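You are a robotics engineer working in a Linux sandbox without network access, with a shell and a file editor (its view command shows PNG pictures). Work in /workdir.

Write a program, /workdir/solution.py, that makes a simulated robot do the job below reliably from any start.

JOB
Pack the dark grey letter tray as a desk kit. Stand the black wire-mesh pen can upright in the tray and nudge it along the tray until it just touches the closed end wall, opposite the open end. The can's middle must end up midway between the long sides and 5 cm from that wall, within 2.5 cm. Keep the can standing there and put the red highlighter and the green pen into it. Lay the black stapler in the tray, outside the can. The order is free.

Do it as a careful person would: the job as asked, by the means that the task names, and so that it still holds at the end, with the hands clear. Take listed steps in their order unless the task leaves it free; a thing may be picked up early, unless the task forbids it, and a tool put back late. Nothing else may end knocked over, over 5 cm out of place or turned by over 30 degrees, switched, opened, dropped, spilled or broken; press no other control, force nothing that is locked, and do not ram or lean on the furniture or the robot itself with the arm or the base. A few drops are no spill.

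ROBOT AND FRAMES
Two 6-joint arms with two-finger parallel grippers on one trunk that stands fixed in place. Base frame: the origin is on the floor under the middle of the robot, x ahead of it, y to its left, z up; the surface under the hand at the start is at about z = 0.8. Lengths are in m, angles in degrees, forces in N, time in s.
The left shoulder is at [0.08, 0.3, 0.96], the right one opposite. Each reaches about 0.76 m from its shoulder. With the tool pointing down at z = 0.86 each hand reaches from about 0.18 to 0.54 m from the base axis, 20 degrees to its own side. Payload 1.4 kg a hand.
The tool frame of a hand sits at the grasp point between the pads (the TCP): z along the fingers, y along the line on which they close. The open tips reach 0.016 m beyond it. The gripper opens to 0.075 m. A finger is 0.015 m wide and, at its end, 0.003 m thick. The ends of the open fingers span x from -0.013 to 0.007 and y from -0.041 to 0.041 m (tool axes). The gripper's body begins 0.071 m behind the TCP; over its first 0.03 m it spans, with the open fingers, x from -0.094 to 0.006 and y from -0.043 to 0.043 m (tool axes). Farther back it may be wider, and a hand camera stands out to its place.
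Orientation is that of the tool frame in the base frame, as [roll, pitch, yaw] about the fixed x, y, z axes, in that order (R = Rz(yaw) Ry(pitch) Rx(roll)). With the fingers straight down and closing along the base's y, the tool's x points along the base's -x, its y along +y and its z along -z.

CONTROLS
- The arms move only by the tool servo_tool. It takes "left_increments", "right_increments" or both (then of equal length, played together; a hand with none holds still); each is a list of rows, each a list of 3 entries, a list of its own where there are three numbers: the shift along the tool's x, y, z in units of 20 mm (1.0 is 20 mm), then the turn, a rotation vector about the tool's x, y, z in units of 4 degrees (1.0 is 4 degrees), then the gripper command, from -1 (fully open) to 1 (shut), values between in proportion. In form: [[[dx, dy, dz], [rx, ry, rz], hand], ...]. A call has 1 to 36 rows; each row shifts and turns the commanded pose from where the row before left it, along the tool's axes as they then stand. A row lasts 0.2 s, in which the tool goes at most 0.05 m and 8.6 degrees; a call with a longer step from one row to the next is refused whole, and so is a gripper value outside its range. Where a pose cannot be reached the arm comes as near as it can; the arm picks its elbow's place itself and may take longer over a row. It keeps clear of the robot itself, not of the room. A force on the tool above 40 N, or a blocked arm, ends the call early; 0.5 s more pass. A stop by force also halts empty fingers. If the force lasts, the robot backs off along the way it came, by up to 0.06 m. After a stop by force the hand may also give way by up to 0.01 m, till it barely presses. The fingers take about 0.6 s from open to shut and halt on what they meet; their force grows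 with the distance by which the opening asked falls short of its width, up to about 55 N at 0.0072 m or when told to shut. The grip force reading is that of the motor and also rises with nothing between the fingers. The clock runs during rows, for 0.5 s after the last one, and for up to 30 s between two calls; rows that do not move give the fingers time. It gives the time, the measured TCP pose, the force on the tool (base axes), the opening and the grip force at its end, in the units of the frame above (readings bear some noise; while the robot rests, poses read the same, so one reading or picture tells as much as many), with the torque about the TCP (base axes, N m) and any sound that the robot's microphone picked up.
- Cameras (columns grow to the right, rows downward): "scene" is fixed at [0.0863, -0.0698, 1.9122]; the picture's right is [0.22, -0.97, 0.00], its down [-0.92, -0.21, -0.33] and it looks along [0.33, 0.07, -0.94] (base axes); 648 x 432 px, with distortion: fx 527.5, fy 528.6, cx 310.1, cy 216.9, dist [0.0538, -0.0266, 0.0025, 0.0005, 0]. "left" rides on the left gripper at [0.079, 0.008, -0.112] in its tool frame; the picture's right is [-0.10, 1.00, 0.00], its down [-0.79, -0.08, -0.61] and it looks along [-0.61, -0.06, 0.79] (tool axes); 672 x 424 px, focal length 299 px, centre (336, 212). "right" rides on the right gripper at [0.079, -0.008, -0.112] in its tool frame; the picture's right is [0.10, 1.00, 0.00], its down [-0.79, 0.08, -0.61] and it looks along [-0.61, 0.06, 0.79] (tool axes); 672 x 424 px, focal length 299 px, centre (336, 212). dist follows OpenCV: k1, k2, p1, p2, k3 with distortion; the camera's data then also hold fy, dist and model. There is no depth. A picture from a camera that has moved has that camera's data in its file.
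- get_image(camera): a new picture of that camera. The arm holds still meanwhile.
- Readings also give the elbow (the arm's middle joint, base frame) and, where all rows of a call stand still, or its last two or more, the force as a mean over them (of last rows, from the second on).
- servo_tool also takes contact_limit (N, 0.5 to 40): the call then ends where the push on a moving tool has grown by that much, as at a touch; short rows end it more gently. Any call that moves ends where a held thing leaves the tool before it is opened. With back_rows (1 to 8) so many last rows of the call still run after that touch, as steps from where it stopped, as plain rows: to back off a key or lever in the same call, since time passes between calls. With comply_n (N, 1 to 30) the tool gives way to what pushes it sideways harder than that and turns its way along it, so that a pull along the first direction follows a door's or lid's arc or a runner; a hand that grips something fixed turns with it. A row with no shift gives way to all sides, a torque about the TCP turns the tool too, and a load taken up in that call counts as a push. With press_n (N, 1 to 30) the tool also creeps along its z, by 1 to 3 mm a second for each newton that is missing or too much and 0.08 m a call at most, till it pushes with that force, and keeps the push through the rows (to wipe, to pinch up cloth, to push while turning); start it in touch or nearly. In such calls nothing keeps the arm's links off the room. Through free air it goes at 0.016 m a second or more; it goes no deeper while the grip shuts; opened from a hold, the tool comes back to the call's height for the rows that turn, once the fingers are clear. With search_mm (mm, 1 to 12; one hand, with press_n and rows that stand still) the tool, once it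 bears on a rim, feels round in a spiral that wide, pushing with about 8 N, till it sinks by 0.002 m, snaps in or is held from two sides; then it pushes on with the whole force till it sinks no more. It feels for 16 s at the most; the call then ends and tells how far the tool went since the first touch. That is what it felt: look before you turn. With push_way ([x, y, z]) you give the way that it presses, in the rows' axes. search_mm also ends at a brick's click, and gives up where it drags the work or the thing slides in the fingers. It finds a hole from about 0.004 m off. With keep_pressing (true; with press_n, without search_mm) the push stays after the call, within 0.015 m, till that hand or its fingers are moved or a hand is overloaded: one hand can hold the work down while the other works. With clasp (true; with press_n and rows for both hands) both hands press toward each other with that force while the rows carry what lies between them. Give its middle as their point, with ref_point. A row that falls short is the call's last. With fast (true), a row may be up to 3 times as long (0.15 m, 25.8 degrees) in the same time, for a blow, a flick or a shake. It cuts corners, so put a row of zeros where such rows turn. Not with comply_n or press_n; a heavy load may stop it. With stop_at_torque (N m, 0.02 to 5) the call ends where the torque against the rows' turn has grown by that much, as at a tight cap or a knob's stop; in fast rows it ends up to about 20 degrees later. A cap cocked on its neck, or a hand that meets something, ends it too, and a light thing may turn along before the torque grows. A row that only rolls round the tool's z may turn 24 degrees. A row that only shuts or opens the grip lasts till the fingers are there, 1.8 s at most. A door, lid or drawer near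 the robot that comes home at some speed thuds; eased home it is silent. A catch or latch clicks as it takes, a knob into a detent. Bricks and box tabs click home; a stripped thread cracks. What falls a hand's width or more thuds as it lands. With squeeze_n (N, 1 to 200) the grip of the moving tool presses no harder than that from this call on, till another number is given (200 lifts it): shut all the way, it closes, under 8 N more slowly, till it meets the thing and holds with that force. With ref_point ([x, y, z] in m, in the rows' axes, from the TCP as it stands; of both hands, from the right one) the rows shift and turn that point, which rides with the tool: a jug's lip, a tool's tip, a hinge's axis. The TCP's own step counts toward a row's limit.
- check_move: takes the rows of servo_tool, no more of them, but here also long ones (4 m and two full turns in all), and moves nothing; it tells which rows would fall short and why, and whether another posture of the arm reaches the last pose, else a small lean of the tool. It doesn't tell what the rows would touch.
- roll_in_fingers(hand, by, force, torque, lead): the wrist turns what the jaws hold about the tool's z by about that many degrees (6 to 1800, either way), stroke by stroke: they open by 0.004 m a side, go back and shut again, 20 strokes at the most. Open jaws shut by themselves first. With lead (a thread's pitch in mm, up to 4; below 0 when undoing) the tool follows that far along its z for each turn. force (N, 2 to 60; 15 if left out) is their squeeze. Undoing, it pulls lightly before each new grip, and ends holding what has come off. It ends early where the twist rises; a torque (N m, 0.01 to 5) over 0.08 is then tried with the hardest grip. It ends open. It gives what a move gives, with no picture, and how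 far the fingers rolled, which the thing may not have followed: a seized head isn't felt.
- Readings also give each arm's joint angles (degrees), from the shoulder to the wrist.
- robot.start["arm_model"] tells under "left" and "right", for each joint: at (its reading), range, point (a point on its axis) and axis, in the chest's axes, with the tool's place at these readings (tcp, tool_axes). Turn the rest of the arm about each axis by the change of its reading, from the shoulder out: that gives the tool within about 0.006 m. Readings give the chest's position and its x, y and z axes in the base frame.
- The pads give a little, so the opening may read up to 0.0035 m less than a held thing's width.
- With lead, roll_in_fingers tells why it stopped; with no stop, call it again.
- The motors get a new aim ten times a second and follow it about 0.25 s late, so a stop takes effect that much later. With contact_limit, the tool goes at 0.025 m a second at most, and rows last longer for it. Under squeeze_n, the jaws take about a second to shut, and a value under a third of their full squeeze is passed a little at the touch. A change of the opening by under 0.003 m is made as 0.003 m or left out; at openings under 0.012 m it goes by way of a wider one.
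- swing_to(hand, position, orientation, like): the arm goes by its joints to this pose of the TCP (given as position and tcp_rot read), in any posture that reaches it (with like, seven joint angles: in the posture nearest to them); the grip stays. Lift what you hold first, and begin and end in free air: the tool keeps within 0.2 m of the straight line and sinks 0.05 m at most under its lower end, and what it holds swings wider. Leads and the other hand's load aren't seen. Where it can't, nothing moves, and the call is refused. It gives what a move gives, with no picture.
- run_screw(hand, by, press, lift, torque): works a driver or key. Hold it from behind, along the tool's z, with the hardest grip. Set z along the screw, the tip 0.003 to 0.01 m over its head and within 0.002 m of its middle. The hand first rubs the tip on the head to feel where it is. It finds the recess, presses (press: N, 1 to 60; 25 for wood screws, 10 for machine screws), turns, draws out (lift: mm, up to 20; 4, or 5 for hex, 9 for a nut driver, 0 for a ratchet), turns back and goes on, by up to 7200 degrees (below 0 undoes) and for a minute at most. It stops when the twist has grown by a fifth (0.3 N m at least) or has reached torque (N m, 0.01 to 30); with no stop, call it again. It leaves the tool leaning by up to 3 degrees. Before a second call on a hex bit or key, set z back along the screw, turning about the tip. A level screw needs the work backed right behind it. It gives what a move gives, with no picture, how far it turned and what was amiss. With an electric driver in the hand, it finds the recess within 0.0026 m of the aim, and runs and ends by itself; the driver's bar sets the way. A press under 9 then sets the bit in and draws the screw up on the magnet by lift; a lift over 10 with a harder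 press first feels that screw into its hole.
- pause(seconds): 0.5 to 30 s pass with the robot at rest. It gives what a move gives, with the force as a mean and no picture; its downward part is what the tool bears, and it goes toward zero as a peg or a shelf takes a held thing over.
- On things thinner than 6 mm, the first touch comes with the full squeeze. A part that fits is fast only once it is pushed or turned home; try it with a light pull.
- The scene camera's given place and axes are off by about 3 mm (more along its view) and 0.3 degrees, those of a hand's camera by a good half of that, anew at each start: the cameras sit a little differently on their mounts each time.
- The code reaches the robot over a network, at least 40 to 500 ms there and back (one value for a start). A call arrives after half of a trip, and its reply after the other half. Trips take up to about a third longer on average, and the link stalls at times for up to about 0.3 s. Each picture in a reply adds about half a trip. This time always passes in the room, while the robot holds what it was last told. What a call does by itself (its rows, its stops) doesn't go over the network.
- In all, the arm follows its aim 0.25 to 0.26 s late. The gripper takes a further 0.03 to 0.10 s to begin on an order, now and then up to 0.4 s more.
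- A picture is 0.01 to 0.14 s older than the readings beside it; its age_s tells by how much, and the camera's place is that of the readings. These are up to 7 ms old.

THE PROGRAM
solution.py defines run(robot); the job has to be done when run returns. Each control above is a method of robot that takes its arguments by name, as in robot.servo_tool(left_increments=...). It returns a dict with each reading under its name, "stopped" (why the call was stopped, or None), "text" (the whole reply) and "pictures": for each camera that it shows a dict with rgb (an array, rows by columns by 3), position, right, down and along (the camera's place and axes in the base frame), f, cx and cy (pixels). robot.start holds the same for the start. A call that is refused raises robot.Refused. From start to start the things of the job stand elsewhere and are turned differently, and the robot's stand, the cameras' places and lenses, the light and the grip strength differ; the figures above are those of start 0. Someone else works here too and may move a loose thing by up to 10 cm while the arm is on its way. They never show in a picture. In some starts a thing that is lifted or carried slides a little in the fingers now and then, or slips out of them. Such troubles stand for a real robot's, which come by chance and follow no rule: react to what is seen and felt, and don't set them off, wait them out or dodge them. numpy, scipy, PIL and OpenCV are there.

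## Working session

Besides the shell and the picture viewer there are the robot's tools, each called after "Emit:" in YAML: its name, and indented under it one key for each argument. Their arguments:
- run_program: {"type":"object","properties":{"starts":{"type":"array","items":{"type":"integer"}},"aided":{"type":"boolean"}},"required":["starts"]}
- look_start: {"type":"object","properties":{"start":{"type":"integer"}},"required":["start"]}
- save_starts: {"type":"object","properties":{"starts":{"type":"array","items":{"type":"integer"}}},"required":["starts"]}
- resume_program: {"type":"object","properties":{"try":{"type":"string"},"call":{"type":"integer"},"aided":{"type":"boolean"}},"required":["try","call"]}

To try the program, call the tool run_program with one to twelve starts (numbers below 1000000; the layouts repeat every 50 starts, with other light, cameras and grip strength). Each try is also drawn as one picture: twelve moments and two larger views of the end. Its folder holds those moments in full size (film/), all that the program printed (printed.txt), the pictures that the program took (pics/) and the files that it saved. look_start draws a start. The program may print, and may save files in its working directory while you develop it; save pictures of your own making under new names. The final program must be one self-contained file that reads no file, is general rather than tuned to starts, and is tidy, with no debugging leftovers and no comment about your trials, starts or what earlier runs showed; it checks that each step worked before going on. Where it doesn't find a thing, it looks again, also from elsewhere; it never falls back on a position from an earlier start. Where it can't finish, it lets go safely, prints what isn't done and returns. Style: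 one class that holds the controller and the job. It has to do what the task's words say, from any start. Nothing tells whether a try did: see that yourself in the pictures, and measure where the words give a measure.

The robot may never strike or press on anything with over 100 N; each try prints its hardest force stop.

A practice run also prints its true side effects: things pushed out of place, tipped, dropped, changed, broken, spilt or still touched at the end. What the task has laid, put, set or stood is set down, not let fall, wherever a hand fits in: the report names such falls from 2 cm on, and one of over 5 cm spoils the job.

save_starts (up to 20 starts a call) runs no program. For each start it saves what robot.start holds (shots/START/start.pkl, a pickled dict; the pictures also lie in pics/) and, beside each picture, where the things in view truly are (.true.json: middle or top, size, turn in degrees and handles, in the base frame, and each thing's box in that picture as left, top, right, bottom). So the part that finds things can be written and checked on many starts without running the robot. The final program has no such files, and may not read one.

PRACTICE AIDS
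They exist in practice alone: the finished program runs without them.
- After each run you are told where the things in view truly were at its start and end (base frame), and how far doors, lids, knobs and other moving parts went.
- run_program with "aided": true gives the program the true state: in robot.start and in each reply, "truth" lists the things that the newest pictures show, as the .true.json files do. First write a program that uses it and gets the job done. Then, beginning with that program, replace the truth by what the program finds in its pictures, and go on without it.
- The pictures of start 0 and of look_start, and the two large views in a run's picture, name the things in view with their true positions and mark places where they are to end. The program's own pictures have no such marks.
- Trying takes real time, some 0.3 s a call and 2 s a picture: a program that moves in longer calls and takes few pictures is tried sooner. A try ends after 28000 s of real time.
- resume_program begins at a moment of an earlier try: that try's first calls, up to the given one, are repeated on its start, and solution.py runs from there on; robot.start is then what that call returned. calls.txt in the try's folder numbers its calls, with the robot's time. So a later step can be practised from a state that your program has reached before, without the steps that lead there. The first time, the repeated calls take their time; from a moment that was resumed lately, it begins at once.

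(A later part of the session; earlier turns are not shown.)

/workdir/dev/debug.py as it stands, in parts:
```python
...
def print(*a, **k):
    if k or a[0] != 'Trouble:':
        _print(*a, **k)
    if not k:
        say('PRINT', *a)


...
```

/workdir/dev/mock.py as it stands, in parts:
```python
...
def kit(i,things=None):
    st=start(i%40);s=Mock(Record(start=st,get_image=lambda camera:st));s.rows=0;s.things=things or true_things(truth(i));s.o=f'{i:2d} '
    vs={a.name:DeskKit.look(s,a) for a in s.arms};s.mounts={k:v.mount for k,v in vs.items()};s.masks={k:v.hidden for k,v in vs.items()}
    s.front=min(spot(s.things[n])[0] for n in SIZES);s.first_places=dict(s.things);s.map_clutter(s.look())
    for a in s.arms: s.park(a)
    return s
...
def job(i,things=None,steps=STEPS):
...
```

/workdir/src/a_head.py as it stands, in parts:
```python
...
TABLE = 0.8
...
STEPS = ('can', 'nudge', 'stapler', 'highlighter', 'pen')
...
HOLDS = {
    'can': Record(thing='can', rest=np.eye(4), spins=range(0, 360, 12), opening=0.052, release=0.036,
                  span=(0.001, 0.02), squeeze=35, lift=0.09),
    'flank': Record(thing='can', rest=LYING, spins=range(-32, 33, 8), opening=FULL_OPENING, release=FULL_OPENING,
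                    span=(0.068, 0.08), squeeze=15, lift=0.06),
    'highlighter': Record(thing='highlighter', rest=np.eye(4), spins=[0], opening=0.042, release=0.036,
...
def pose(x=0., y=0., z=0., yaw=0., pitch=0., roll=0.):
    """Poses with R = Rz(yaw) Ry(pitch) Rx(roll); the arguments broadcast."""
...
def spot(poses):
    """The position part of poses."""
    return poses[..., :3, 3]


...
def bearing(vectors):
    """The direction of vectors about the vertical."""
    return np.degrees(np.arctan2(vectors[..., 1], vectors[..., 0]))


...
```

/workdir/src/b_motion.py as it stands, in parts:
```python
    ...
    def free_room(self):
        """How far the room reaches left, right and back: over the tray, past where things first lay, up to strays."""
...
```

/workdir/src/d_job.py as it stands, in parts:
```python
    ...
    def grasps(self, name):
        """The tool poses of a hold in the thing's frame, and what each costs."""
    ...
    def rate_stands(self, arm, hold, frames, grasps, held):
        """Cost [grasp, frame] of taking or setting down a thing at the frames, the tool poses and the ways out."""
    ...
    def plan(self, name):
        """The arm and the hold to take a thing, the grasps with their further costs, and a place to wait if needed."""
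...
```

```bash
cd /workdir && head -c 29000 src/c_vision.py
```

```text
    # ------------------------------------------------------------------ pictures

    @staticmethod
    def make_outlines():
        """Each thing's outline as probes: a cross-section, the edge's direction, the thickness behind it, a colour."""
        def section(x, radius, height):
            return circle(radius, x, 20)[:, [2, 0, 1]] + [0, 0, height]

        def rod(first, last, count, radius, colour):
            return [(section(x, radius, radius), [way, 0, 0], radius, colour)
                    for x in np.linspace(first, last, count) for way in (-1, 1)]

        def ends(first, last, radius, height, colour):
            return [(section(x, radius, height), [0, way, 0], 0.02, colour) for x, way in ((first, -1), (last, 1))] * 3

        length, width = TRAY_OUTSIDE - 0.001
        walls = ([(x, side * width, -side, 0) for side in (-1, 1) for x in np.linspace(-0.15, 0.15, 12)]
                 + [(length, y, 0, 1) for y in np.linspace(-0.105, 0.105, 10)] + [(-length, y, 0, -1) for y in (-0.108, 0.108)])
        tray = [([[x, y, TRAY_HEIGHT], point], [a, b, 0], 0.05, DARK) for x, y, a, b in walls
                for point in ([x, y, TRAY_HEIGHT], [x - 0.006 * b, y + 0.006 * a, 0])]
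        tray += [([[0.006 - length, y, 0], [0.005 - length, y, 0.02]], [0, -1, 0], 0.05, DARK) for y in np.linspace(-0.075, 0.075, 18)]
        can = []
        for x, y, _ in circle(1, 0, 24):
            rim = [[r * x, r * y, z] for r in (0.037, CAN_RADIUS) for z in (0.092, CAN_HEIGHT)]
            base = [[r * x, r * y, z] for r in (-CAN_RADIUS, CAN_RADIUS) for z in (0, 0.007)]
            can += [(rim, [-y, x, 0], 0.002, BLACK), (rim, [y, -x, 0], 0.002, BLACK), (base, [-y, x, 0], 0.02, BLACK)]
        stapler = []
        for x in np.linspace(-0.06, 0.06, 12):
            top, half = 0.0578 - 0.125 * x - 1.36 * x ** 2, 0.018 - 0.36 * x ** 2
            cut = ((0.0195, 0.002), (half, top - 0.011), (half - 0.0025, top - 0.007), (0.004, top))
            stapler += [([[x, side * y, z] for side in (-1, 1) for y, z in cut], [way, 0, 0], 0.019, BLACK) for way in (-1, 1)]
        for way, cut in ((-1, ((0.0755, 0.002), (0.07, 0.047), (0.0646, 0.055))), (1, ((0.075, 0.002), (0.073, 0.032), (0.067, 0.042)))):
            stapler += [(np.resize([[way * x, y, z] for x, z in cut], (8, 3)), [0, way, 0], 0.03, BLACK)
                        for y in (-0.008, -0.003, 0.003, 0.008)]
        highlighter = (rod(-0.046, 0.01, 9, 0.0078, RED) + rod(0.023, 0.054, 5, 0.0083, RED)
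                       + ends(-0.054, 0.06, 0.0056, 0.008, RED) + ends(0.018, 0.0145, 0, 0.015, RED))
        pen = (rod(-0.052, -0.019, 6, 0.0045, GREEN) + rod(-0.006, 0.018, 5, 0.0048, GREEN) + rod(0.029, 0.05, 4, 0.005, BLACK)
               + ends(-0.06, 0.022, 0.0035, 0.005, GREEN))
        probes = dict(tray=tray, can=can, stapler=stapler, highlighter=highlighter, pen=pen)
        return {name: Record(**dict(zip(('points', 'along', 'depth', 'colour'), map(np.array, zip(*rows)))))
                for name, rows in probes.items()}

    def white(self, camera):
        """The colour that the pale table top has in a camera."""
        rgb = self.robot.start['pictures'][camera]['rgb'].reshape(-1, 3).astype(np.float32)
        pale = rgb[np.ptp(rgb, axis=1) <= 0.2 * rgb.mean(1)]
        return np.median(pale[pale.mean(1) >= np.percentile(pale.mean(1), 60)], 0)

    def look(self, arm=None):
        """A view from the scene camera or from a hand: its true pose, three colour maps and what the robot hides."""
        camera = arm.name if arm else 'scene'
        picture = self.robot.get_image(camera=camera)['pictures'][camera]
        rgb, focal, centre = picture['rgb'].astype(np.float32), picture['f'], (picture['cx'], picture['cy'])
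        if 'dist' in picture:
            lens, ideal = [np.array([[focal, 0, centre[0]], [0, fy, centre[1]], [0, 0, 1]]) for fy in (picture.get('fy', focal), focal)]
            maps = cv2.initUndistortRectifyMap(lens, np.array(picture['dist'], float), None, ideal, rgb.shape[1::-1], cv2.CV_32FC1)
            rgb = cv2.remap(rgb, *maps, cv2.INTER_CUBIC, borderMode=cv2.BORDER_REPLICATE).clip(0, 255)
        rgb = cv2.GaussianBlur(rgb, (0, 0), 0.6) / self.white(camera)
        red, green, blue = np.moveaxis(rgb + 0.03, 2, 0)
        given = shift(picture['position'])
        given[:3, :3] = np.transpose([picture['right'], picture['down'], picture['along']])
        light = np.minimum(rgb.mean(2), 0.8) + 0.03
        bluish = np.clip((cv2.GaussianBlur(2 * blue / (red + green), (0, 0), 0.8) - 1.025) / 0.07, 0, 1)
        view = Record(close=bool(arm), focal=focal, centre=np.array(centre), pose=given, blurred={}, maps=np.array([
            light, light + (0.83 - light) * bluish, np.minimum(np.maximum(green, blue) / red, 0.95),
            np.minimum(np.maximum(red, blue) / green, 0.97) ** 2], np.float32))
        if arm:
            view.angles, view.mount = self.measure(arm) - arm.offset, inv(self.read_tool(arm)) @ given
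            view.pose = self.camera_pose(arm, view, arm.offset)
        view.hidden = self.robot_mask(view)
        return view

    def camera_pose(self, arm, view, offset):
        return self.forward(arm, view.angles + offset) @ view.mount

    @staticmethod
    def project(view, points, camera=None):
        """Pixels of points; those behind the camera land far outside the picture."""
        points = np.asarray(points, float)
        local = apply(inv(view.pose if camera is None else camera), points.reshape(-1, 3)).reshape(points.shape)
        return local[..., :2] / np.maximum(local[..., 2:], 1e-3) * view.focal + view.centre

    def paint(self, view, mask, centres, radius):
        """Marks the hull of some balls in a mask."""
        around = circle(radius, 0, 8) @ view.pose[:3, :3].T
        centres = centres[apply(inv(view.pose), centres)[:, 2] > 0.02]
        if len(centres):
            pixels = self.project(view, centres[:, None] + around).reshape(-1, 2)
            cv2.fillConvexPoly(mask, cv2.convexHull(pixels.clip(-9000, 9000).astype(np.int32)), 1)

    def robot_mask(self, view):
        mask = np.zeros(view.maps.shape[1:], np.uint8)
        for arm in self.arms:
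            angles = self.measure(arm)
            tool = self.forward(arm, angles)
            own = norm(spot(view.pose) - spot(tool)) < 0.16
            parts = self.arm_parts(arm, angles)[:1 if own else None]
            fingers = apply(tool, self.finger_points(self.reading[arm.name + '_opening'], 8))
            for centres, radius in parts + [(finger, 0) for finger in np.split(fingers, 2)]:
                self.paint(view, mask, centres, radius + (0.004 if own else 0.012))
            if arm.load:
                centres, radius = self.balls(arm.load.name)
                self.paint(view, mask, apply(tool @ inv(arm.load.grasp), centres), radius + 0.006)
        return mask

    # ------------------------------------------------------------------ finding things

    @staticmethod
    def trace(view, outline, frames, cameras=None):
        """For things at the frames: each probe's pixel, its outward normal, its depth and its outermost point."""
        local = (inv(view.pose if cameras is None else cameras) @ frames).astype(np.float32)
        points = apply(local, outline.points.reshape(-1, 3).astype(np.float32)).reshape((-1,) + outline.points.shape)
        depth = np.maximum(points[..., 2], 0.01)
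        x, y = points[..., 0] / depth, points[..., 1] / depth
        along = outline.along.astype(np.float32) @ np.swapaxes(local[:, :3, :3], 1, 2)
        normal = np.stack([y[..., 0] * along[..., 2] - along[..., 1], along[..., 0] - x[..., 0] * along[..., 2]], -1)
        normal /= norm(normal, axis=-1, keepdims=True) + 1e-6
        outermost = (x * normal[..., :1] + y * normal[..., 1:]).argmax(-1)[..., None]
        pixels = np.concatenate([np.take_along_axis(axis, outermost, -1) for axis in (x, y)], -1)
        return pixels * view.focal + view.centre, normal, depth[..., 0], outline.points[np.arange(x.shape[1]), outermost[..., 0]]

    @staticmethod
    def sample(view, pixels, colour, blur=0):
        """Map values at pixels; not a number where the robot hides them or the picture ends."""
        if blur not in view.blurred:
            maps = np.array([cv2.GaussianBlur(layer, (0, 0), blur) if blur else layer for layer in view.maps])
            maps[:, view.hidden > 0] = maps[:, 0] = maps[:, -1] = np.nan
            view.blurred[blur] = maps.reshape(-1, maps.shape[2])
        rows = view.maps.shape[1]
        x, y = pixels[..., 0].clip(-9, 9000), pixels[..., 1].clip(0, rows - 1) + colour * rows
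        return cv2.remap(view.blurred[blur], x.astype(np.float32), y.astype(np.float32), cv2.INTER_LINEAR, borderValue=np.nan)

    def screened(self, eye, name, points):
        """Which points of a thing the tray's walls or the can hide from a camera at `eye`."""
        line = eye - points
        hidden = np.zeros(line.shape[:-1], bool)
        resting = self.resting()

        def up_to(height):
            return line * np.clip((TABLE + height - points[..., 2:]) / np.maximum(line[..., 2:], 1e-3), 0, 1)

        if name != 'tray' and 'tray' in resting:
            start, end = [apply(inv(resting['tray']), point)[..., :2] for point in (points, points + up_to(TRAY_HEIGHT))]
            inside = (np.abs(start) < TRAY_OUTSIDE).all(-1)
            hidden = (inside != (np.abs(end) < TRAY_OUTSIDE).all(-1)) & ~(inside & (end[..., 0] < -TRAY_OUTSIDE[0]))
        if name != 'can' and 'can' in resting and upright(resting['can']):
            middle, way = (spot(resting['can']) - points)[..., :2], up_to(CAN_HEIGHT)[..., :2]
            share = np.clip((middle * way).sum(-1) / ((way * way).sum(-1) + 1e-9), 0, 1)
            hidden |= (norm(middle - share[..., None] * way, axis=-1) < CAN_RADIUS) & (points[..., 2] < TABLE + CAN_HEIGHT)
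        return hidden

    def match(self, view, name, frames, gap, cameras=None):
        """How well the thing's outline fits at each frame (0 to 1), looking `gap` pixels to both sides, and the share seen."""
        outline = self.outlines[name]
        pixels, normal, depth, points = self.trace(view, outline, frames, cameras)
        blur = round(gap / 3, 1) if gap > 2 else 0
        inward = np.minimum(gap, outline.depth * view.focal / depth)[..., None]
        outer = self.sample(view, pixels + gap * normal, outline.colour, blur)
        inner = self.sample(view, pixels - inward * normal, outline.colour, blur)
        contrast = np.clip(1.5 * (outer - inner) / np.maximum(outer, inner), -0.3, 1)
        seen = np.isfinite(contrast) & ~self.screened(spot(view.pose), name, apply(frames, points))
        return np.where(seen, contrast, 0.2).mean(1), seen.mean(1)

    def judge(self, view, name, frame, gap):
        """A fit: its frame, how well all of the outline and the part in view fit, and whether that will do."""
        (whole,), (seen,) = self.match(view, name, frame[None], gap)
        score = (whole - 0.2 * (1 - seen)) / max(seen, 0.01)
        return Record(frame=frame, whole=whole, score=score, seen=seen, sure=score > LOOKS[name].sure and seen > 0.12)

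    def climb(self, score, spread, gaps, count=120, rounds=5):
        """Maximises score(changes, gap) over changes of about `spread`, from coarse gaps to fine ones."""
        best, scatter = np.zeros(len(spread)), np.diag(np.square(spread))
        for gap in np.repeat(gaps, rounds):
            tries = self.random.multivariate_normal(best, scatter, count, method='eigh')
            tries[0] = best
            elite = tries[np.argsort(-score(tries, gap))[:count // 6]]
            scatter = 0.3 * scatter + 0.7 * (elite - best).T @ (elite - best) / len(elite)
            best = np.average(elite, 0, np.arange(len(elite), 0, -1))
        return best

    def refine(self, view, name, frame, reach, turn, pull=0.002):
        """The best fit within about `reach` and `turn` of a frame."""
        scale = view.focal / norm(spot(frame) - spot(view.pose))
        fine = max(1.5, 0.0015 * scale)
        spread = np.array([reach, reach, 1e-6, 1e-6 if name == 'can' and upright(frame) else turn])

        def score(changes, gap):
            return self.match(view, name, displaced(frame, changes), gap)[0] - pull * ((changes / spread) ** 2).sum(1)

        best = self.climb(score, spread, np.geomspace(max(fine, 0.9 * reach * scale), fine, 3))
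        return self.judge(view, name, displaced(frame, best), fine)

    def search(self, view, name, middle=WORKPLACE, reach=0.5, fallen=False):
        """The best few fits of a thing around a place. A wide search skips the places that lack its colour."""
        look = FALLEN_CAN if fallen else LOOKS[name]
        steps = np.arange(-reach, reach, look.step)
        cells = np.stack(np.meshgrid(middle[0] + steps, middle[1] + steps, [TABLE], indexing='ij'), -1)[:, :, 0]
        cells[..., 2] += TRAY_FLOOR * (name != 'tray') * self.in_tray(cells)
        value = self.sample(view, self.project(view, cells + [0, 0, look.height]), look.colour)
        kernel = cv2.getStructuringElement(cv2.MORPH_ELLIPSE, (2 * int(look.core / look.step) + 1,) * 2)
        likely = cv2.filter2D((value < look.level).astype(np.float32), -1, kernel / kernel.sum()) > look.fill
        cells = cells[(likely | (reach <= NEAR)) & (cells[..., 0] > 0.18)]
        if not len(cells):
            return []
        index, yaw = grid(np.arange(len(cells)), np.arange(0., 360, look.turn))
        frames = pose(*cells[index].T, yaw) @ (LYING if fallen else np.eye(4))
        gap = max(2, 0.9 * look.step * view.focal / norm(spot(frames).mean(0) - spot(view.pose)))
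        score = np.concatenate([self.match(view, name, part, gap)[0] for part in np.array_split(frames, len(frames) // 2000 + 1)])
        fits = []
        while len(fits) < 5 and score.max() > -1:
            best = frames[score.argmax()]
            fits.append(self.refine(view, name, best, look.step, look.turn / 2, 0))
            for seen in (best, fits[-1].frame):
                alike = (frames[:, :3, :3] * seen[:3, :3]).sum((1, 2)) > 2.6
                score[alike & (norm(spot(frames) - spot(seen), axis=1) < 0.03)] = -1
        return sorted(fits, key=lambda fit: -fit.whole)

    def find_in_can(self, view, name):
        """The fit of a pen that stands in the can, scored by the share of its coloured part that shows, or None."""
        length, width, _ = SIZES[name]
        radius = (CAN_BORE - width / 2) * self.random.uniform(0, 1, (2, 4000)) ** 0.3
        turn = self.random.uniform(0, 2 * np.pi, (2, 4000))
        foot, rim = np.stack([radius * np.cos(turn), radius * np.sin(turn), 0 * turn + [[CAN_FLOOR], [CAN_HEIGHT]]], -1)
        axis = (rim - foot) / norm(rim - foot, axis=1, keepdims=True)
        along = axis * self.random.choice([-1, 1], (4000, 1))
        frames = (self.things['can'] @ shift(foot + length / 2 * axis)
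                  @ pose(yaw=bearing(along), pitch=-np.degrees(np.arcsin(along[:, 2]))) @ pose(z=-width / 2))
        points = np.linspace([-0.055, 0, width / 2], [0.055 if name == 'highlighter' else 0.02, 0, width / 2], 20)
        value = self.sample(view, self.project(view, apply(frames, points)), LOOKS[name].colour)
        score = np.clip(np.nan_to_num(LOOKS[name].level + 0.15 - value) / 0.25, 0, 1).mean(1)
        return Record(frame=frames[score.argmax()], score=score.max()) if score.max() > 0.3 else None

    def face_mouth(self, view, fit):
        """The fit of a fallen can, turned end for end if a close view shows the solid bottom at the other end."""
        turned = self.refine(view, 'can', fit.frame @ inv(LYING) @ pose(yaw=180) @ LYING, 0.003, 2)
        disc = np.vstack([circle(radius, 0, 12) for radius in (0.012, 0.02, 0.028)])
        bottom, mouth = self.sample(view, self.project(view, apply(np.array([fit.frame, turned.frame]), disc)), BLACK)
        darker = np.nan_to_num(mouth - bottom).mean()
        return fit if fit.score + darker > turned.score else turned

    def find_resting(self, view, name, middle, reach, wrong):
        """The best fit of a thing on the table or in the tray, the more like its last pose the better, or None."""
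        known = self.things.get(name)
        origin, leash = (WORKPLACE, 0.35) if known is None else (ground(name, known), 0.12)

        def away(fit, place):
            return norm((ground(name, fit.frame) - place)[:2])

        def worth(fit):
            alike = 1 if known is None else fit.frame[:3, 0] @ known[:3, 0]
            if fit.seen < 0.3 or name == 'tray' and alike < 0.5 or any(away(fit, place) < 0.02 for place in wrong):
                return 0
            bonus = (away(fit, origin) < 0.01) * (0.04 + 0.06 * (alike > 0.98)) - 1.5 * max(away(fit, origin) - leash, 0)
            return min(fit.score, fit.whole + 0.15) + bonus - 0.04 * (not upright(fit.frame))

        fits = self.search(view, name, middle, reach)
        if known is not None:
            fits += self.search(view, name, origin, NEAR) + [self.refine(view, name, known, 0.005, 3)]
        settled = [worth(fit) for fit in fits if known is None or away(fit, origin) < 0.01]
        if name == 'can' and max(settled, default=0) < LOOKS[name].found + 0.1 * (known is not None):
            fits += self.search(view, name, middle, min(reach, 0.35), fallen=True)
        best = max(fits, key=worth, default=None)
        if not best or worth(best) <= LOOKS[name].found:
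            return None
        return self.face_mouth(view, best) if view.close and name == 'can' and not upright(best.frame) else best

    def locate(self, view, name, middle=WORKPLACE, reach=0.5, wrong=()):
        """Looks for a thing in a view, but not at the `wrong` places, and notes where it is. Returns whether it was found."""
        inside = None
        if name in SIZES and 'can' in self.done:
            inside = self.find_in_can(view, name) if view.close and name in PENS else None
            view = Record(**{**vars(view), 'blurred': {}, 'hidden': view.hidden.copy()})
            top = circle(0.06, 0.135, 12) if name in PENS else circle(CAN_RADIUS, CAN_HEIGHT, 12)
            self.paint(view, view.hidden, apply(self.things['can'], np.vstack([circle(CAN_RADIUS, 0, 12), top])), 0.004)
        fit = self.find_resting(view, name, middle, reach, wrong) or inside
        if not fit:
            return False
        if name == 'tray':
            for other, frame in self.things.items():
                if other != name and self.in_tray(spot(frame)):
                    self.things[other] = fit.frame @ inv(self.things[name]) @ frame
        self.things[name] = fit.frame
        if fit is inside:
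            self.done.add(name)
        elif name in PENS:
            self.done.discard(name)
        return True

    def map_clutter(self, view):
        """Notes how far each table cell is from anything dark or coloured that is not one of the job's things."""
        ours = np.zeros_like(view.hidden)
        for name, frame in self.things.items():
            centres, radius = (TRAY_CORNERS, 0) if name == 'tray' else self.balls(name)
            self.paint(view, ours, apply(frame, centres), radius + 0.012)
        cells = np.stack(np.meshgrid(np.arange(120) / 100, np.arange(-70, 70) / 100, [TABLE + 0.01], indexing='ij'), -1)[:, :, 0]
        pixels = self.project(view, cells)
        dark, red, green = [self.sample(view, pixels, colour) for colour in (DARK, RED, GREEN)]
        other = ~((dark > 0.5) & (red > 0.8) & (green > 0.75)) & (cells[..., 0] > self.front - 0.03)
        other &= cv2.remap(ours, *np.moveaxis(pixels, -1, 0).astype(np.float32), cv2.INTER_NEAREST) == 0
        other = cv2.morphologyEx(other.astype(np.uint8), cv2.MORPH_OPEN, np.ones((2, 2), np.uint8))
        self.clutter = cv2.distanceTransform(1 - other, cv2.DIST_L2, 5) / 100

    def from_clutter(self, points):
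        """The level distance of points from the clutter."""
        cell = np.clip(np.round(points[..., :2] * 100).astype(int) + [0, 70], 0, np.subtract(self.clutter.shape, 1))
        return self.clutter[cell[..., 0], cell[..., 1]] - 0.005

    # ------------------------------------------------------------------ hand cameras

    def landmarks(self, name):
        """Some points on a thing's outline."""
        return apply(self.things[name], self.outlines[name].points[::4, 1])

    def viewpoint(self, arm, name, points, near=None):
        """A free posture, close to `near`, with a good view of a thing's points and of some of the tray."""
        view, middle = self.look(arm), np.mean(points, 0)
        leash = 40
        if near is None:
            near, leash = np.array([bearing(middle - arm.root), 25, 70, 45, 0, 0]), 150
        spread = np.outer(self.random.choice([0.25, 0.5, 1, 2], 8000), [8, 14, 18, 22, 14, 20])
        angles = np.vstack([near, self.random.normal(near, spread)]).clip(LOWEST, HIGHEST)
        tools = self.forward(arm, angles)
        cameras = tools @ view.mount
        view.hidden = cv2.dilate(np.pad(view.hidden[1:-1, 1:-1], 1, constant_values=1), np.ones((31, 31)))

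        def share(name, points):
            local = apply(inv(cameras), points)
            pixels = local[..., :2] / np.maximum(local[..., 2:], 1e-3) * view.focal + view.centre
            seen = np.isfinite(self.sample(view, pixels, DARK))
            return (seen & ~self.screened(spot(cameras)[:, None], name, points)).mean(1)

        shown, line = share(name, points), spot(cameras) - middle
        distance = norm(line, axis=1)
        steepness = line[:, 2] / distance
        cost = norm((angles - near) * POSTURE_WEIGHTS, axis=1) / leash + distance / 0.3
        cost += 4 * np.maximum(0.55 - steepness, 0) - steepness - 4 * shown
        if 'tray' in self.things:
            cost -= 2.5 * np.minimum(share('tray', self.landmarks('tray')), 0.4)
        if name == 'can' and name in self.things and not upright(self.things[name]):
            cost -= 3 * np.minimum(np.abs(line @ self.things[name][:3, 2]) / distance, 0.6)
        if arm.load and arm.load.name not in PENS:
            cost += 3 * norm(tools[:, 2, :3] - tools[0, 2, :3], axis=1)
        high = spot(tools)[:, 2] > min(spot(tools[0])[2] - 0.001, TABLE + 0.14)
        good = np.flatnonzero(high & (self.leeway(arm, tools) > 2) & (shown > 0.1))
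        good = good[np.argsort(cost[good])[:1000]]
        gap = self.clearance(arm, angles[good])
        if not np.any(gap > 0.02):
            raise RuntimeError('the %s hand has no place to look from' % arm.name)
        return angles[good[np.argmin(cost[good] + 40 * np.maximum(0.04 - gap, 0) + 100 * (gap <= 0.02))]]

    def show(self, arm, name, near=None):
        """Shows a thing to the hand camera and sights it. Returns the view."""
        self.travel(arm, self.viewpoint(arm, name, self.landmarks(name), near))
        return self.sight(arm, name)

    def find_edges(self, view, name, frame):
        """The outline's points that lie near a clear edge, their normals and where along these the edge is."""
        outline = self.outlines[name]
        pixels, normal, _, points = [part[0] for part in self.trace(view, outline, frame[None])]
        steps = np.arange(-5, 5.1, 0.5)
        profile = self.sample(view, pixels[:, None] + steps[:, None] * normal[:, None], outline.colour[:, None])
        rise = profile[:, 4:] - profile[:, :-4]
        good = np.isfinite(rise).all(1) & (np.nan_to_num(rise).max(1) > 0.1) & ~self.screened(spot(view.pose), name, apply(frame, points))
        weight = np.maximum(rise[good] - 0.6 * rise[good].max(1, keepdims=True), 0)
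        return points[good], normal[good], (pixels * normal).sum(1)[good] + weight @ steps[2:-2] / weight.sum(1)

    def misses(self, view, edges, frame, camera=None):
        """How far a thing at a frame misses the edges found, with far misses counting less."""
        points, normal, found = edges
        miss = (self.project(view, apply(frame, points), camera) * normal).sum(1) - found
        return miss / (1 + (miss / 2) ** 2) ** 0.35 / 2.5

    def sight(self, arm, target, alone=False):
        """Corrects the arm's offsets and the things' places by a hand's view. Returns the view with each thing's fit.

        The offsets drift with the posture, so the doubt about them grows on the way from one sighting to the next.
        """
        view = self.look(arm)
        away = 0 if arm.sighted is None else norm((view.angles - arm.sighted) * POSTURE_WEIGHTS)
        root = np.linalg.cholesky(arm.doubt + np.diag(OFFSET_DRIFT ** 2) * min(0.1 + away / 50, 2))
        frames = {name: frame for name, frame in self.resting().items()
                  if (name == target or not alone) and self.match(view, name, frame[None], 2)[1] > 0.1}

        def camera(scaled):
            return self.camera_pose(arm, view, arm.offset + scaled @ root.T)

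        def score(scaled, gap):
            cameras = camera(scaled)
            return sum(self.match(view, name, frame[None], gap, cameras)[0] * (1 if name in (target, 'tray') else 0.4)
                       for name, frame in frames.items()) - 0.004 * (scaled ** 2).sum(1)

        tries = np.array([self.climb(score, np.full(6, size), gaps, 200, 5)
                          for size, gaps in ((1.5, (24, 12, 6, 3)), (1, (16, 8, 4, 2.5)), (0.7, (8, 5, 3, 2.5)))])
        scaled = tries[score(tries, 3).argmax()]
        view.pose = camera(scaled)
        view.fits = {name: self.refine(view, name, frame, 0.002, 1, 0.01) for name, frame in frames.items()}
        edges = {name: self.find_edges(view, name, fit.frame) for name, fit in view.fits.items() if fit.sure}
        if sum(len(points) for points, _, _ in edges.values()) < 12:
            view.pose = camera(np.zeros(6))
            return view

        def places(values):
            return {name: displaced(frames[name], change * [0.002, 0.002, 0.0007, 0.3 if name == 'tray' else 1.5])
                    for name, change in zip(edges, values[6:].reshape(-1, 4))}

        def errors(values):
            eye = camera(values[:6])
            return np.concatenate([values] + [self.misses(view, edges[name], frame, eye)
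                                              for name, frame in places(values).items()])

        best = least_squares(errors, np.r_[scaled, np.zeros(4 * len(edges))], max_nfev=20)
        for name, frame in places(best.x).items():
            self.things[name] = pose(z=frames[name][2, 3] - frame[2, 3]) @ frame
        arm.offset, arm.angles = arm.offset + root @ best.x[:6], arm.angles + root @ best.x[:6]
        arm.doubt, arm.sighted = root @ inv(best.jac.T @ best.jac)[:6, :6] @ root.T, view.angles
        view.pose = camera(np.zeros(6))
        return view

    def sight_load(self, arm):
        """Raises if the load is gone. Returns how far it has moved in the fingers, which only a can shows clearly."""
        load = arm.load
        if self.reading[arm.name + '_opening'] < load.hold.span[0]:
            raise RuntimeError('the %s is not in the fingers' % load.name)
        if load.hold is not HOLDS['can']:
            return 0
        arm.load = None
        view = self.look(arm)
        arm.load = load
        tool = self.forward(arm, self.measure(arm))

        def frames(scaled):
            return tool @ pose(*(scaled * [0.004, 0.001, 0.003, 2, 7, 4]).T) @ inv(load.planned)

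        def score(scaled, gap):
            return self.match(view, 'can', frames(scaled), gap)[0] - 0.004 * (scaled ** 2).sum(1)

        tries = np.array([self.climb(score, np.ones(6), gaps, 200) for gaps in ((30, 14, 7, 4), (14, 8, 5, 4))])
        scaled = tries[score(tries, 4).argmax()]
        fit, believed = self.judge(view, 'can', frames(scaled), 4), tool @ inv(load.grasp)
        if not fit.sure:
            raise RuntimeError('the can is not in the fingers')
        if fit.score < self.judge(view, 'can', believed, 4).score + 0.06:
            return 0
        edges = self.find_edges(view, 'can', fit.frame)
        best = least_squares(lambda values: np.r_[values, 5 * self.misses(view, edges, frames(values))], scaled)
        load.grasp = inv(frames(best.x)) @ tool
        return norm(np.subtract(*apply(np.array([frames(best.x), believed]), self.balls('can')[0])), axis=1).max()

    def resting(self):
        """The things that rest on the table or on the tray's floor."""
        away = [arm.load.name for arm in self.arms if arm.load] + [name for name in PENS if name in self.done]
        return {name: frame for name, frame in self.things.items() if name not in away}
```

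```bash
cd /workdir && tail -c +29001 src/c_vision.py; cat dev/ev.sh dev/lg.sh dev/tab.py dev/load.py; ls runs | tail -20
```

```text
#!/bin/sh
# events only
for d in /workdir/runs/$1_start*; do echo "== $(basename $d)"; grep -h "^PRINT Tr\|STOP\|MOVED.*letter\|^NUDGE\|pushed_to\|FALLEN\|Traceback\|Error" $d/log.txt | sed 's/PRINT Trouble: //; s/was stopped: stopped in/STOP/; s/the held thing left the tool.*/slip/; s/time:.*//; s/MOVED\(.*\)letter tray.*by/tray\1/; s/yaw.*//' | cut -c1-100 | tr -s ' ' | tr '\n' ';'; echo; grep "^SURVEY" $d/log.txt | tail -1 | sed 's/.*can in tray/   end/'; done
#!/bin/sh
# brief log: lg.sh run_start [from] [to]
grep -v '^    #' /workdir/runs/$1/log.txt | grep -v '^  sight\|released' | sed "s/\['.*'\]//; s/PRINT Trouble: //; s/time:.*//; s/was stopped: stopped in/STOP/; s/the held thing left the tool.*/slip/; s/before held-err.*after//; s/held-err//" | uniq | sed -n "${2:-1},${3:-999}p" | cut -c1-190
import json,pickle,numpy as np,glob
def truth(i):
    T={}
    for c in ('scene','left','right'):
        for t in json.load(open(f'/workdir/shots/{i}/pics/000_{c}.true.json'))['things']:
            T.setdefault(t['name'],t)
    return T
def start(i): return pickle.load(open(f'/workdir/shots/{i}/start.pkl','rb'))
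if __name__=='__main__':
  names=set()
  for i in range(40):
    T=truth(i); names|=set(T)
    s=start(i)
    o=f'{i:2d} '
    for n in ('top letter tray','pen pot','highlighter','pen','stapler','keyboard','tube rocker'):
        if n in T: t=T[n]; o+=f"{n[:4]} {t['centre'][0]:.3f},{t['centre'][1]:+.3f},{t['yaw']:+4.0f} | "
        else: o+=n[:4]+' ------------------ | '
    p=s['pictures']['scene']
    print(o,np.round(p['position'],2),p['f'],p['rgb'].shape[:2])
  print(names)
  for n in ('top letter tray','pen pot','highlighter','pen','stapler'):
    print(n,set((tuple(truth(i)[n]['size']),tuple(truth(i)[n]['foot_top_z'])) for i in range(40) if n in truth(i)))
import sys,pickle,glob,time;sys.path.insert(0,'/workdir/dev')
exec(''.join(open('/workdir/src/'+f).read() for f in('a_head.py','b_motion.py','c_vision.py','d_job.py','e_tail.py')))
from mont import mont
np.set_printoptions(suppress=True,linewidth=200,precision=3)
NAMES={'can':'pen pot','highlighter':'highlighter','pen':'pen','stapler':'stapler'}
def true_things(T):
    out={}
    t=T.get('letter tray') or T.get('top letter tray')
    if t: c=t.get('centre',t.get('top'));out['tray']=pose(c[0],c[1],0.8,t['yaw']+90)
    for n,k in NAMES.items():
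        if k in T: c=T[k]['centre'];out[n]=pose(c[0],c[1],T[k]['foot_top_z'][0],T[k]['yaw'])
    return out
def load(run):
    data,start=pickle.load(open(glob.glob(f'/workdir/runs/{run}/data.pkl')[0],'rb'))[:2]
    return data,start
def restore(start,d,kit=None,calib=True):
    """A DeskKit in the state of record d and the view."""
    r=Record(start=start,get_image=lambda camera:{'pictures':{camera:d['pic']}})
    s=kit or DeskKit(r);s.robot=r
    s.reading=d['reading'];s.things=dict(d['things']);s.done=set(d.get('done',d.get('packed')));s.scores=d.get('scores',{})
    for a,v in zip(s.arms,d['arms']):
        if calib: a.offset=v['offset'].copy();a.doubt=v.get('doubt',a.doubt);a.sighted=v.get('sighted')
        a.load=v['load'] and Record(**v['load']);a.angles=s.measure(a)
    arm={'left':s.arms[0],'right':s.arms[1]}.get(d['cam'])
    return s,arm,s.look(arm)
def image(d,gain=1.0,gamma=1.0):
    p=d['pic'];rgb=p['rgb']
    if 'dist' in p:
        K,I=[np.array([[p['f'],0,p['cx']],[0,fy,p['cy']],[0,0,1]]) for fy in (p.get('fy',p['f']),p['f'])]
        rgb=cv2.remap(rgb,*cv2.initUndistortRectifyMap(K,np.array(p['dist'],float),None,I,rgb.shape[1::-1],cv2.CV_32FC1),cv2.INTER_CUBIC)
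    return np.ascontiguousarray((255*((rgb[...,::-1]/255.*gain).clip(0,1))**gamma).astype(np.uint8))
def draw(s,im,view,name,frame,col,k=1):
    px=s.trace(view,s.outlines[name],frame[None])[0][0]
    for p in px:
        if np.abs(p).max()<3000: cv2.circle(im,tuple(np.round((p+0.5)*k-0.5).astype(int)),1,col,-1)
014_start20
014_start23
014_start3
014_start59
014_start8
015_start8
016_start8
017_start8
018_start14
018_start18
018_start19
018_start21
018_start22
018_start5
018_start52
018_start54
018_start56
018_start57
018_start60
018_start63
```

```bash
cd /workdir && dev/lg.sh 018_start56 1 30; cat > dev/t56.py <<'E'
from mock import *
s=kit(6)
print({k:(spot(v)*1e3).round() for k,v in s.things.items()}, s.free_room(), bearing(s.things['tray'][:3,0]))
for dx in (0,0.01,0.027,0.04):
    s=kit(6)
    s.things['can']=pose(0.784+dx,-0.274,TABLE)
    try: p=s.plan('can');print(dx,p.arm.name,p.cost,p.stands is not None)
    except RuntimeError as e: print(dx,e)
    g,own=s.grasps('can')
    for a in s.arms:
        c=s.rate_stands(a,HOLDS['can'],s.things['can'][None],g,False)[0][:,0]
        print('  ',a.name,c.round(0).reshape(-1,2).T)
E
cd dev; export OMP_NUM_THREADS=1 OPENBLAS_NUM_THREADS=1; python3 t56.py; ls ../runs/018_start56 ../runs/018_start56/film
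```

```text
SURVEY #5 tra 0.69/1.0[-5 3]-0 | can 0.43/1.0[-6 5] | sta 0.76/1.0[-4 5]-0 | hig 0.66/1.0[-7 6]+0 | pen 0.70/1.0[-4 7]+0 [] can in tray [-218 230 0] true [-219 232 0]
SURVEY #21 tra 0.68/1.0[-5 3]-0 | can 0.42/1.0[-6 5] | sta 0.76/1.0[-4 5]-0 | hig 0.66/1.0[-7 6]+0 | pen 0.71/1.0[-4 7]+0 [] can in tray [-218 230 -0] true [-219 232 0]
PLAN can right 3.3 stand None
  landed 2
  MOVED #35 pen pot [789 -258 849] by [3 -8 2] yaw 173.0 174.0 tilt 2
  STOP #36 withdraw<pick 
the right arm STOP row 7 (right hand): slip
SURVEY #39 tra 0.69/1.0[-5 3]-0 | can 0.47/1.0[-6 5] | sta 0.76/1.0[-4 5]-0 | hig 0.66/1.0[-7 6]+0 | pen 0.71/1.0[-4 8]+0 [] can in tray [-245 230 -0] true [-247 231 0]
found no way to move the can
SURVEY #40 tra 0.68/1.0[-5 3]-0 | can 0.47/1.0[-6 5] | sta 0.77/1.0[-4 5]-0 | hig 0.66/1.0[-7 6]+0 | pen 0.70/1.0[-4 7]+0 [] can in tray [-246 229 -0] true [-247 231 0]
found no way to move the can
SURVEY #41 tra 0.68/1.0[-5 3]-0 | can 0.47/1.0[-5 5] | sta 0.76/1.0[-4 5]-0 | hig 0.66/1.0[-7 6]+0 | pen 0.71/1.0[-4 8]+0 [] can in tray [-245 230 0] true [-247 231 0]
found no way to move the can
SURVEY #42 tra 0.68/1.0[-5 3]-0 | can 0.48/1.0[-5 5] | sta 0.76/1.0[-4 5]-0 | hig 0.66/1.0[-7 6]+0 | pen 0.70/1.0[-4 8]+0 [] can in tray [-245 230 -0] true [-247 231 0]
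found no way to move the can
SURVEY #43 tra 0.68/1.0[-5 3]-0 | can 0.48/1.0[-6 5] | sta 0.77/1.0[-4 5]-0 | hig 0.65/1.0[-7 6]+0 | pen 0.70/1.0[-4 8]+0 [] can in tray [-246 229 -0] true [-247 231 0]
found no way to move the can
SURVEY #44 tra 0.68/1.0[-5 3]-0 | can 0.47/1.0[-6 5] | sta 0.76/1.0[-4 5]-0 | hig 0.66/1.0[-7 6]+0 | pen 0.71/1.0[-4 8]+0 [] can in tray [-246 229 -0] true [-247 231 0]
found no way to move the can
SURVEY #45 tra 0.69/1.0[-5 3]-0 | can 0.47/1.0[-5 5] | sta 0.76/1.0[-4 5]-0 | hig 0.66/1.0[-7 6]+0 | pen 0.70/1.0[-4 8]+0 [] can in tray [-246 229 -0] true [-247 231 0]
found no way to move the can
SURVEY #46 tra 0.68/1.0[-5 3]-0 | can 0.47/1.0[-6 5] | sta 0.76/1.0[-4 5]-0 | hig 0.66/1.0[-7 6]+0 | pen 0.70/1.0[-4 8]+0 [] can in tray [-245 230 0] true [-247 231 0]
PLAN stapler left 1.1 stand None
  landed -1
  load #60 stapler 0.67/1.0 change [0 0 -0] [0. 0. 0.]   [-4 4 -3] tilt 3/6
  load #65 stapler 0.71/1.0 change [0 0 -0] [0. 0. 0.]   [4 -2 -2] tilt 4/2
  landed 2
  release stapler [690 88 826] yaw -19.0 tilt 5 foot 0.804
  MOVED #72 stapler [690 88 826] by [-1 1 -6] yaw -19.0 -19.0 tilt 0
SURVEY #81 tra 0.69/1.0[-5 2]-0 | can 0.47/1.0[-6 5] | sta^ 0.70/1.0[-3 -0]-1 | hig 0.66/1.0[-7 6]+0 | pen 0.70/1.0[-4 7]+0  can in tray [-243 230 -0] true [-246 232 0]
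{'tray': array([759.,  60., 800.]), 'can': array([ 789., -258.,  800.]), 'highlighter': array([ 494., -221.,  800.]), 'pen': array([498., -69., 800.]), 'stapler': array([443.,  65., 800.])} [ 0.263 -0.318  0.97 ] 142.0
0 right 3.3792144074117756 False
   left [[inf inf inf inf inf inf inf inf inf inf inf inf inf inf inf inf inf inf inf]
 [inf inf inf inf inf inf inf inf inf inf inf inf inf inf inf inf inf inf inf]]
   right [[inf inf inf inf inf inf inf inf inf inf inf inf inf inf inf inf inf  2.  2.]
 [inf inf inf inf inf inf inf inf inf inf inf inf inf inf inf inf inf  2.  2.]]
0.01 right 4.271691055084778 False
   left [[inf inf inf inf inf inf inf inf inf inf inf inf inf inf inf inf inf inf inf]
 [inf inf inf inf inf inf inf inf inf inf inf inf inf inf inf inf inf inf inf]]
   right [[inf inf inf inf inf inf inf inf inf inf inf inf inf inf inf inf inf inf  2.]
 [inf inf inf inf inf inf inf inf inf inf inf inf inf inf inf inf inf inf  2.]]
0.027 found no way to move the can
   left [[inf inf inf inf inf inf inf inf inf inf inf inf inf inf inf inf inf inf inf]
 [inf inf inf inf inf inf inf inf inf inf inf inf inf inf inf inf inf inf inf]]
   right [[inf inf inf inf inf inf inf inf inf inf inf inf inf inf inf inf inf inf inf]
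 [inf inf inf inf inf inf inf inf inf inf inf inf inf inf inf inf inf inf inf]]
0.04 found no way to move the can
   left [[inf inf inf inf inf inf inf inf inf inf inf inf inf inf inf inf inf inf inf]
 [inf inf inf inf inf inf inf inf inf inf inf inf inf inf inf inf inf inf inf]]
   right [[inf inf inf inf inf inf inf inf inf inf inf inf inf inf inf inf inf inf inf]
 [inf inf inf inf inf inf inf inf inf inf inf inf inf inf inf inf inf inf inf]]
../runs/018_start56:
calls.txt
data.pkl
film
film.png
log.txt
pics
printed.txt
solution.py

../runs/018_start56/film:
00_0s.png
01_13s.png
02_34s.png
03_62s.png
04_85s.png
05_98s.png
06_117s.png
07_141s.png
08_163s.png
09_189s.png
10_211s.png
11_244s.png
```

View /workdir/shots/6/pics/000_scene.png

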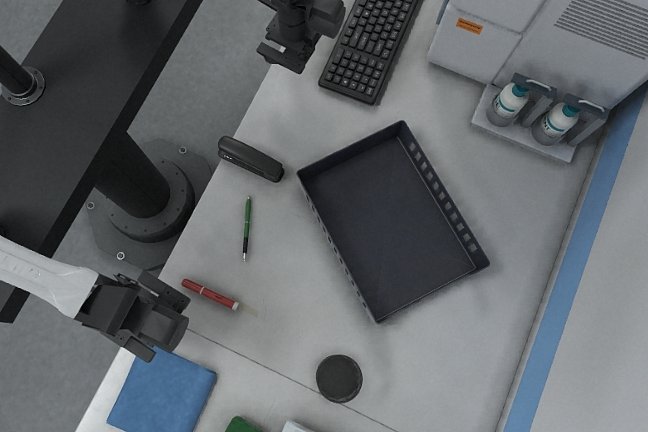

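```bash
cd /workdir/dev && cat > mk.py <<'E'
# cache the state after can+nudge+stapler for each layout
from mock import *
import os
out={}
for i in map(int,sys.argv[2:]):
    s=job(i,steps=STEPS[:3]);out[i]=(dict(s.things),set(s.done))
pickle.dump(out,open('/workdir/dev/state%s.pkl'%sys.argv[1],'wb'))
E
export OMP_NUM_THREADS=1 OPENBLAS_NUM_THREADS=1
(python3 mk.py a $(seq 0 19) > mk_a.txt &  python3 mk.py b $(seq 20 39) > mk_b.txt; wait); cat mk_a.txt mk_b.txt | cut -c1-170
```

```text
 0 |can r1.5(28) L0 l0.0(28) L0 g42 r41|nudge l0.6|sta l0.3(20,0) L2 g30 r36 t22
 1 |can r0.7(48) L0 g22 r15|nudge l1.4|sta l1.6(49,-0) L0 g21 r14 t15
 2 |can r2.4(48) L0 l0.4(44) L0 g30 r16|nudge l2.2|sta l2.9(53,15) L4 g17 r7 t15
 3 |can l1.6(60) L0 g44 r35|nudge l1.1|sta l0.3(20,0) L1 g24 r12 t10
 4 |can r2.2(36) L0 l0.5(48) L0 g33 r15|nudge l2.3|sta l5.4(57,-0) L5 g8 r5 t21
 5 |can r1.1(52) L4 g25 r13|nudge l1.0|sta l1.2(44,-0) L0 g22 r32 t12
 6 |can r4.0(72) L0 g21 r35|nudge r2.8|sta r6.7(53,0) L10 g9 r4 t15
 7 |can l1.7(60) L0 g44 r27|nudge l0.9|sta l0.7(30,0) L1 g24 r34 t11
 8 |can r2.8(56) L8 g46 r5|nudge l0.8|sta l0.4(20,0) L1 g33 r38 t15
 9 |can r3.4(36) L0 l2.2(60) L4 g18 r13|nudge l2.9|sta l6.1(53,-12) L6 g8 r5 t18
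10 |can r0.7(48) L0 g22 r7|nudge l0.5|sta r0.5(30,-0) L1 g23 r34 t15
11 |can r2.4(36) L0 l0.7(52) L0 g45 r14|nudge l1.1|sta l0.5(20,-0) L1 g32 r11 t18
12 |can r2.2(56) L4 g21 r5|nudge r1.6|sta l0.5(38,-0) L0 g29 r35 t15
13 |can l0.5(48) L0 g27 r44|nudge l1.7|sta l2.8(53,15) L2 g19 r9 t13
14 |can l0.2(36) L0 g42 r47|nudge l0.6|sta l0.4(20,0) L1 g25 r12 t11
15 |can r2.2(60) L4 g30 r10|nudge l0.8|sta r2.2(53,-12) L2 g19 r9 t12
16 |can r0.4(44) L0 g25 r16|nudge l0.8|sta l0.2(10,0) L0 g35 r17 t16
17 |can r0.6(44) L0 g25 r15|nudge l1.2|sta l1.6(44,0) L1 g22 r33 t15
18 |can r3.2(52) L0 l0.7(52) L0 g45 r14|nudge l1.0|sta l1.2(38,-12) L1 g25 r43 t18
19 |can r0.4(44) L0 g27 r15|nudge l0.5|sta l0.4(10,0) L0 g26 r26 t17
20 |can l0.3(40) L0 g35 r70|nudge l0.6|sta l2.2(10,15) L0 g23 r24 t14
21 |can r1.4(56) L4 g39 r11|nudge l0.8|sta l2.2(44,15) L3 g20 r7 t13
22 |can r3.3(56) L0 l0.7(48) L0 g20 r15|nudge l0.9|sta l0.8(30,0) L1 g24 r11 t17
23 |can l0.6(48) L0 g28 r60|nudge l0.6|sta l0.3(10,-0) L0 g25 r15 t14
24 |can r0.1(36) L0 g42 r42|nudge r0.6|sta l0.4(20,-0) L0 g26 r26 t19
25 |can l0.4(44) L0 g28 r46|nudge l0.7|sta l4.8(20,-12) L4 g22 r8 t13
26 |can r0.9(44) L4 g21 r8|nudge r1.1|sta r0.6(30,0) L1 g23 r13 t14
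27 |can l0.7(48) L0 g20 r72|nudge l0.5|sta l0.6(20,0) L1 g25 r9 t11
28 |can r0.0(24) L0 g40 r42|nudge r0.4|sta r0.3(20,0) L0 g25 r37 t18
29 |can r0.6(44) L0 g41 r11|nudge l0.8|sta l0.9(38,-0) L1 g22 r12 t15
30 |can r0.6(48) L0 g25 r13|nudge l1.0|sta l0.9(38,-0) L1 g22 r14 t13
31 |can r0.4(44) L0 g24 r10|nudge l0.7|sta l0.8(30,-0) L0 g23 r20 t14
32 |can l2.5(64) L0 g23 r60|nudge l1.9|sta l5.5(0,0) L0 l3.3(53,15) L4 g18 r5 t16
33 |can l1.2(52) L4 g20 r68|nudge l0.6|sta l0.5(20,-0) L1 g28 r12 t11
34 |can r0.3(40) L0 g37 r17|nudge l0.7|sta l0.3(20,-0) L0 g25 r20 t17
35 |can l1.2(56) L0 g29 r59|nudge l0.8|sta l0.4(20,0) L0 g33 r13 t12
36 |can r2.4(44) L0 l0.6(48) L0 g45 r10|nudge l1.0|sta l0.9(30,-12) L1 g25 r42 t17
37 |can l0.0(24) L0 g42 r38|nudge l0.5|sta l0.2(20,0) L0 g26 r40 t13
38 |can l0.7(52) L0 g35 r54|nudge l0.7|sta l1.0(20,-12) L2 g24 r39 t12
39 |can l0.1(32) L0 g44 r12|nudge l0.6|sta l0.4(30,0) L1 g23 r44 t12
```

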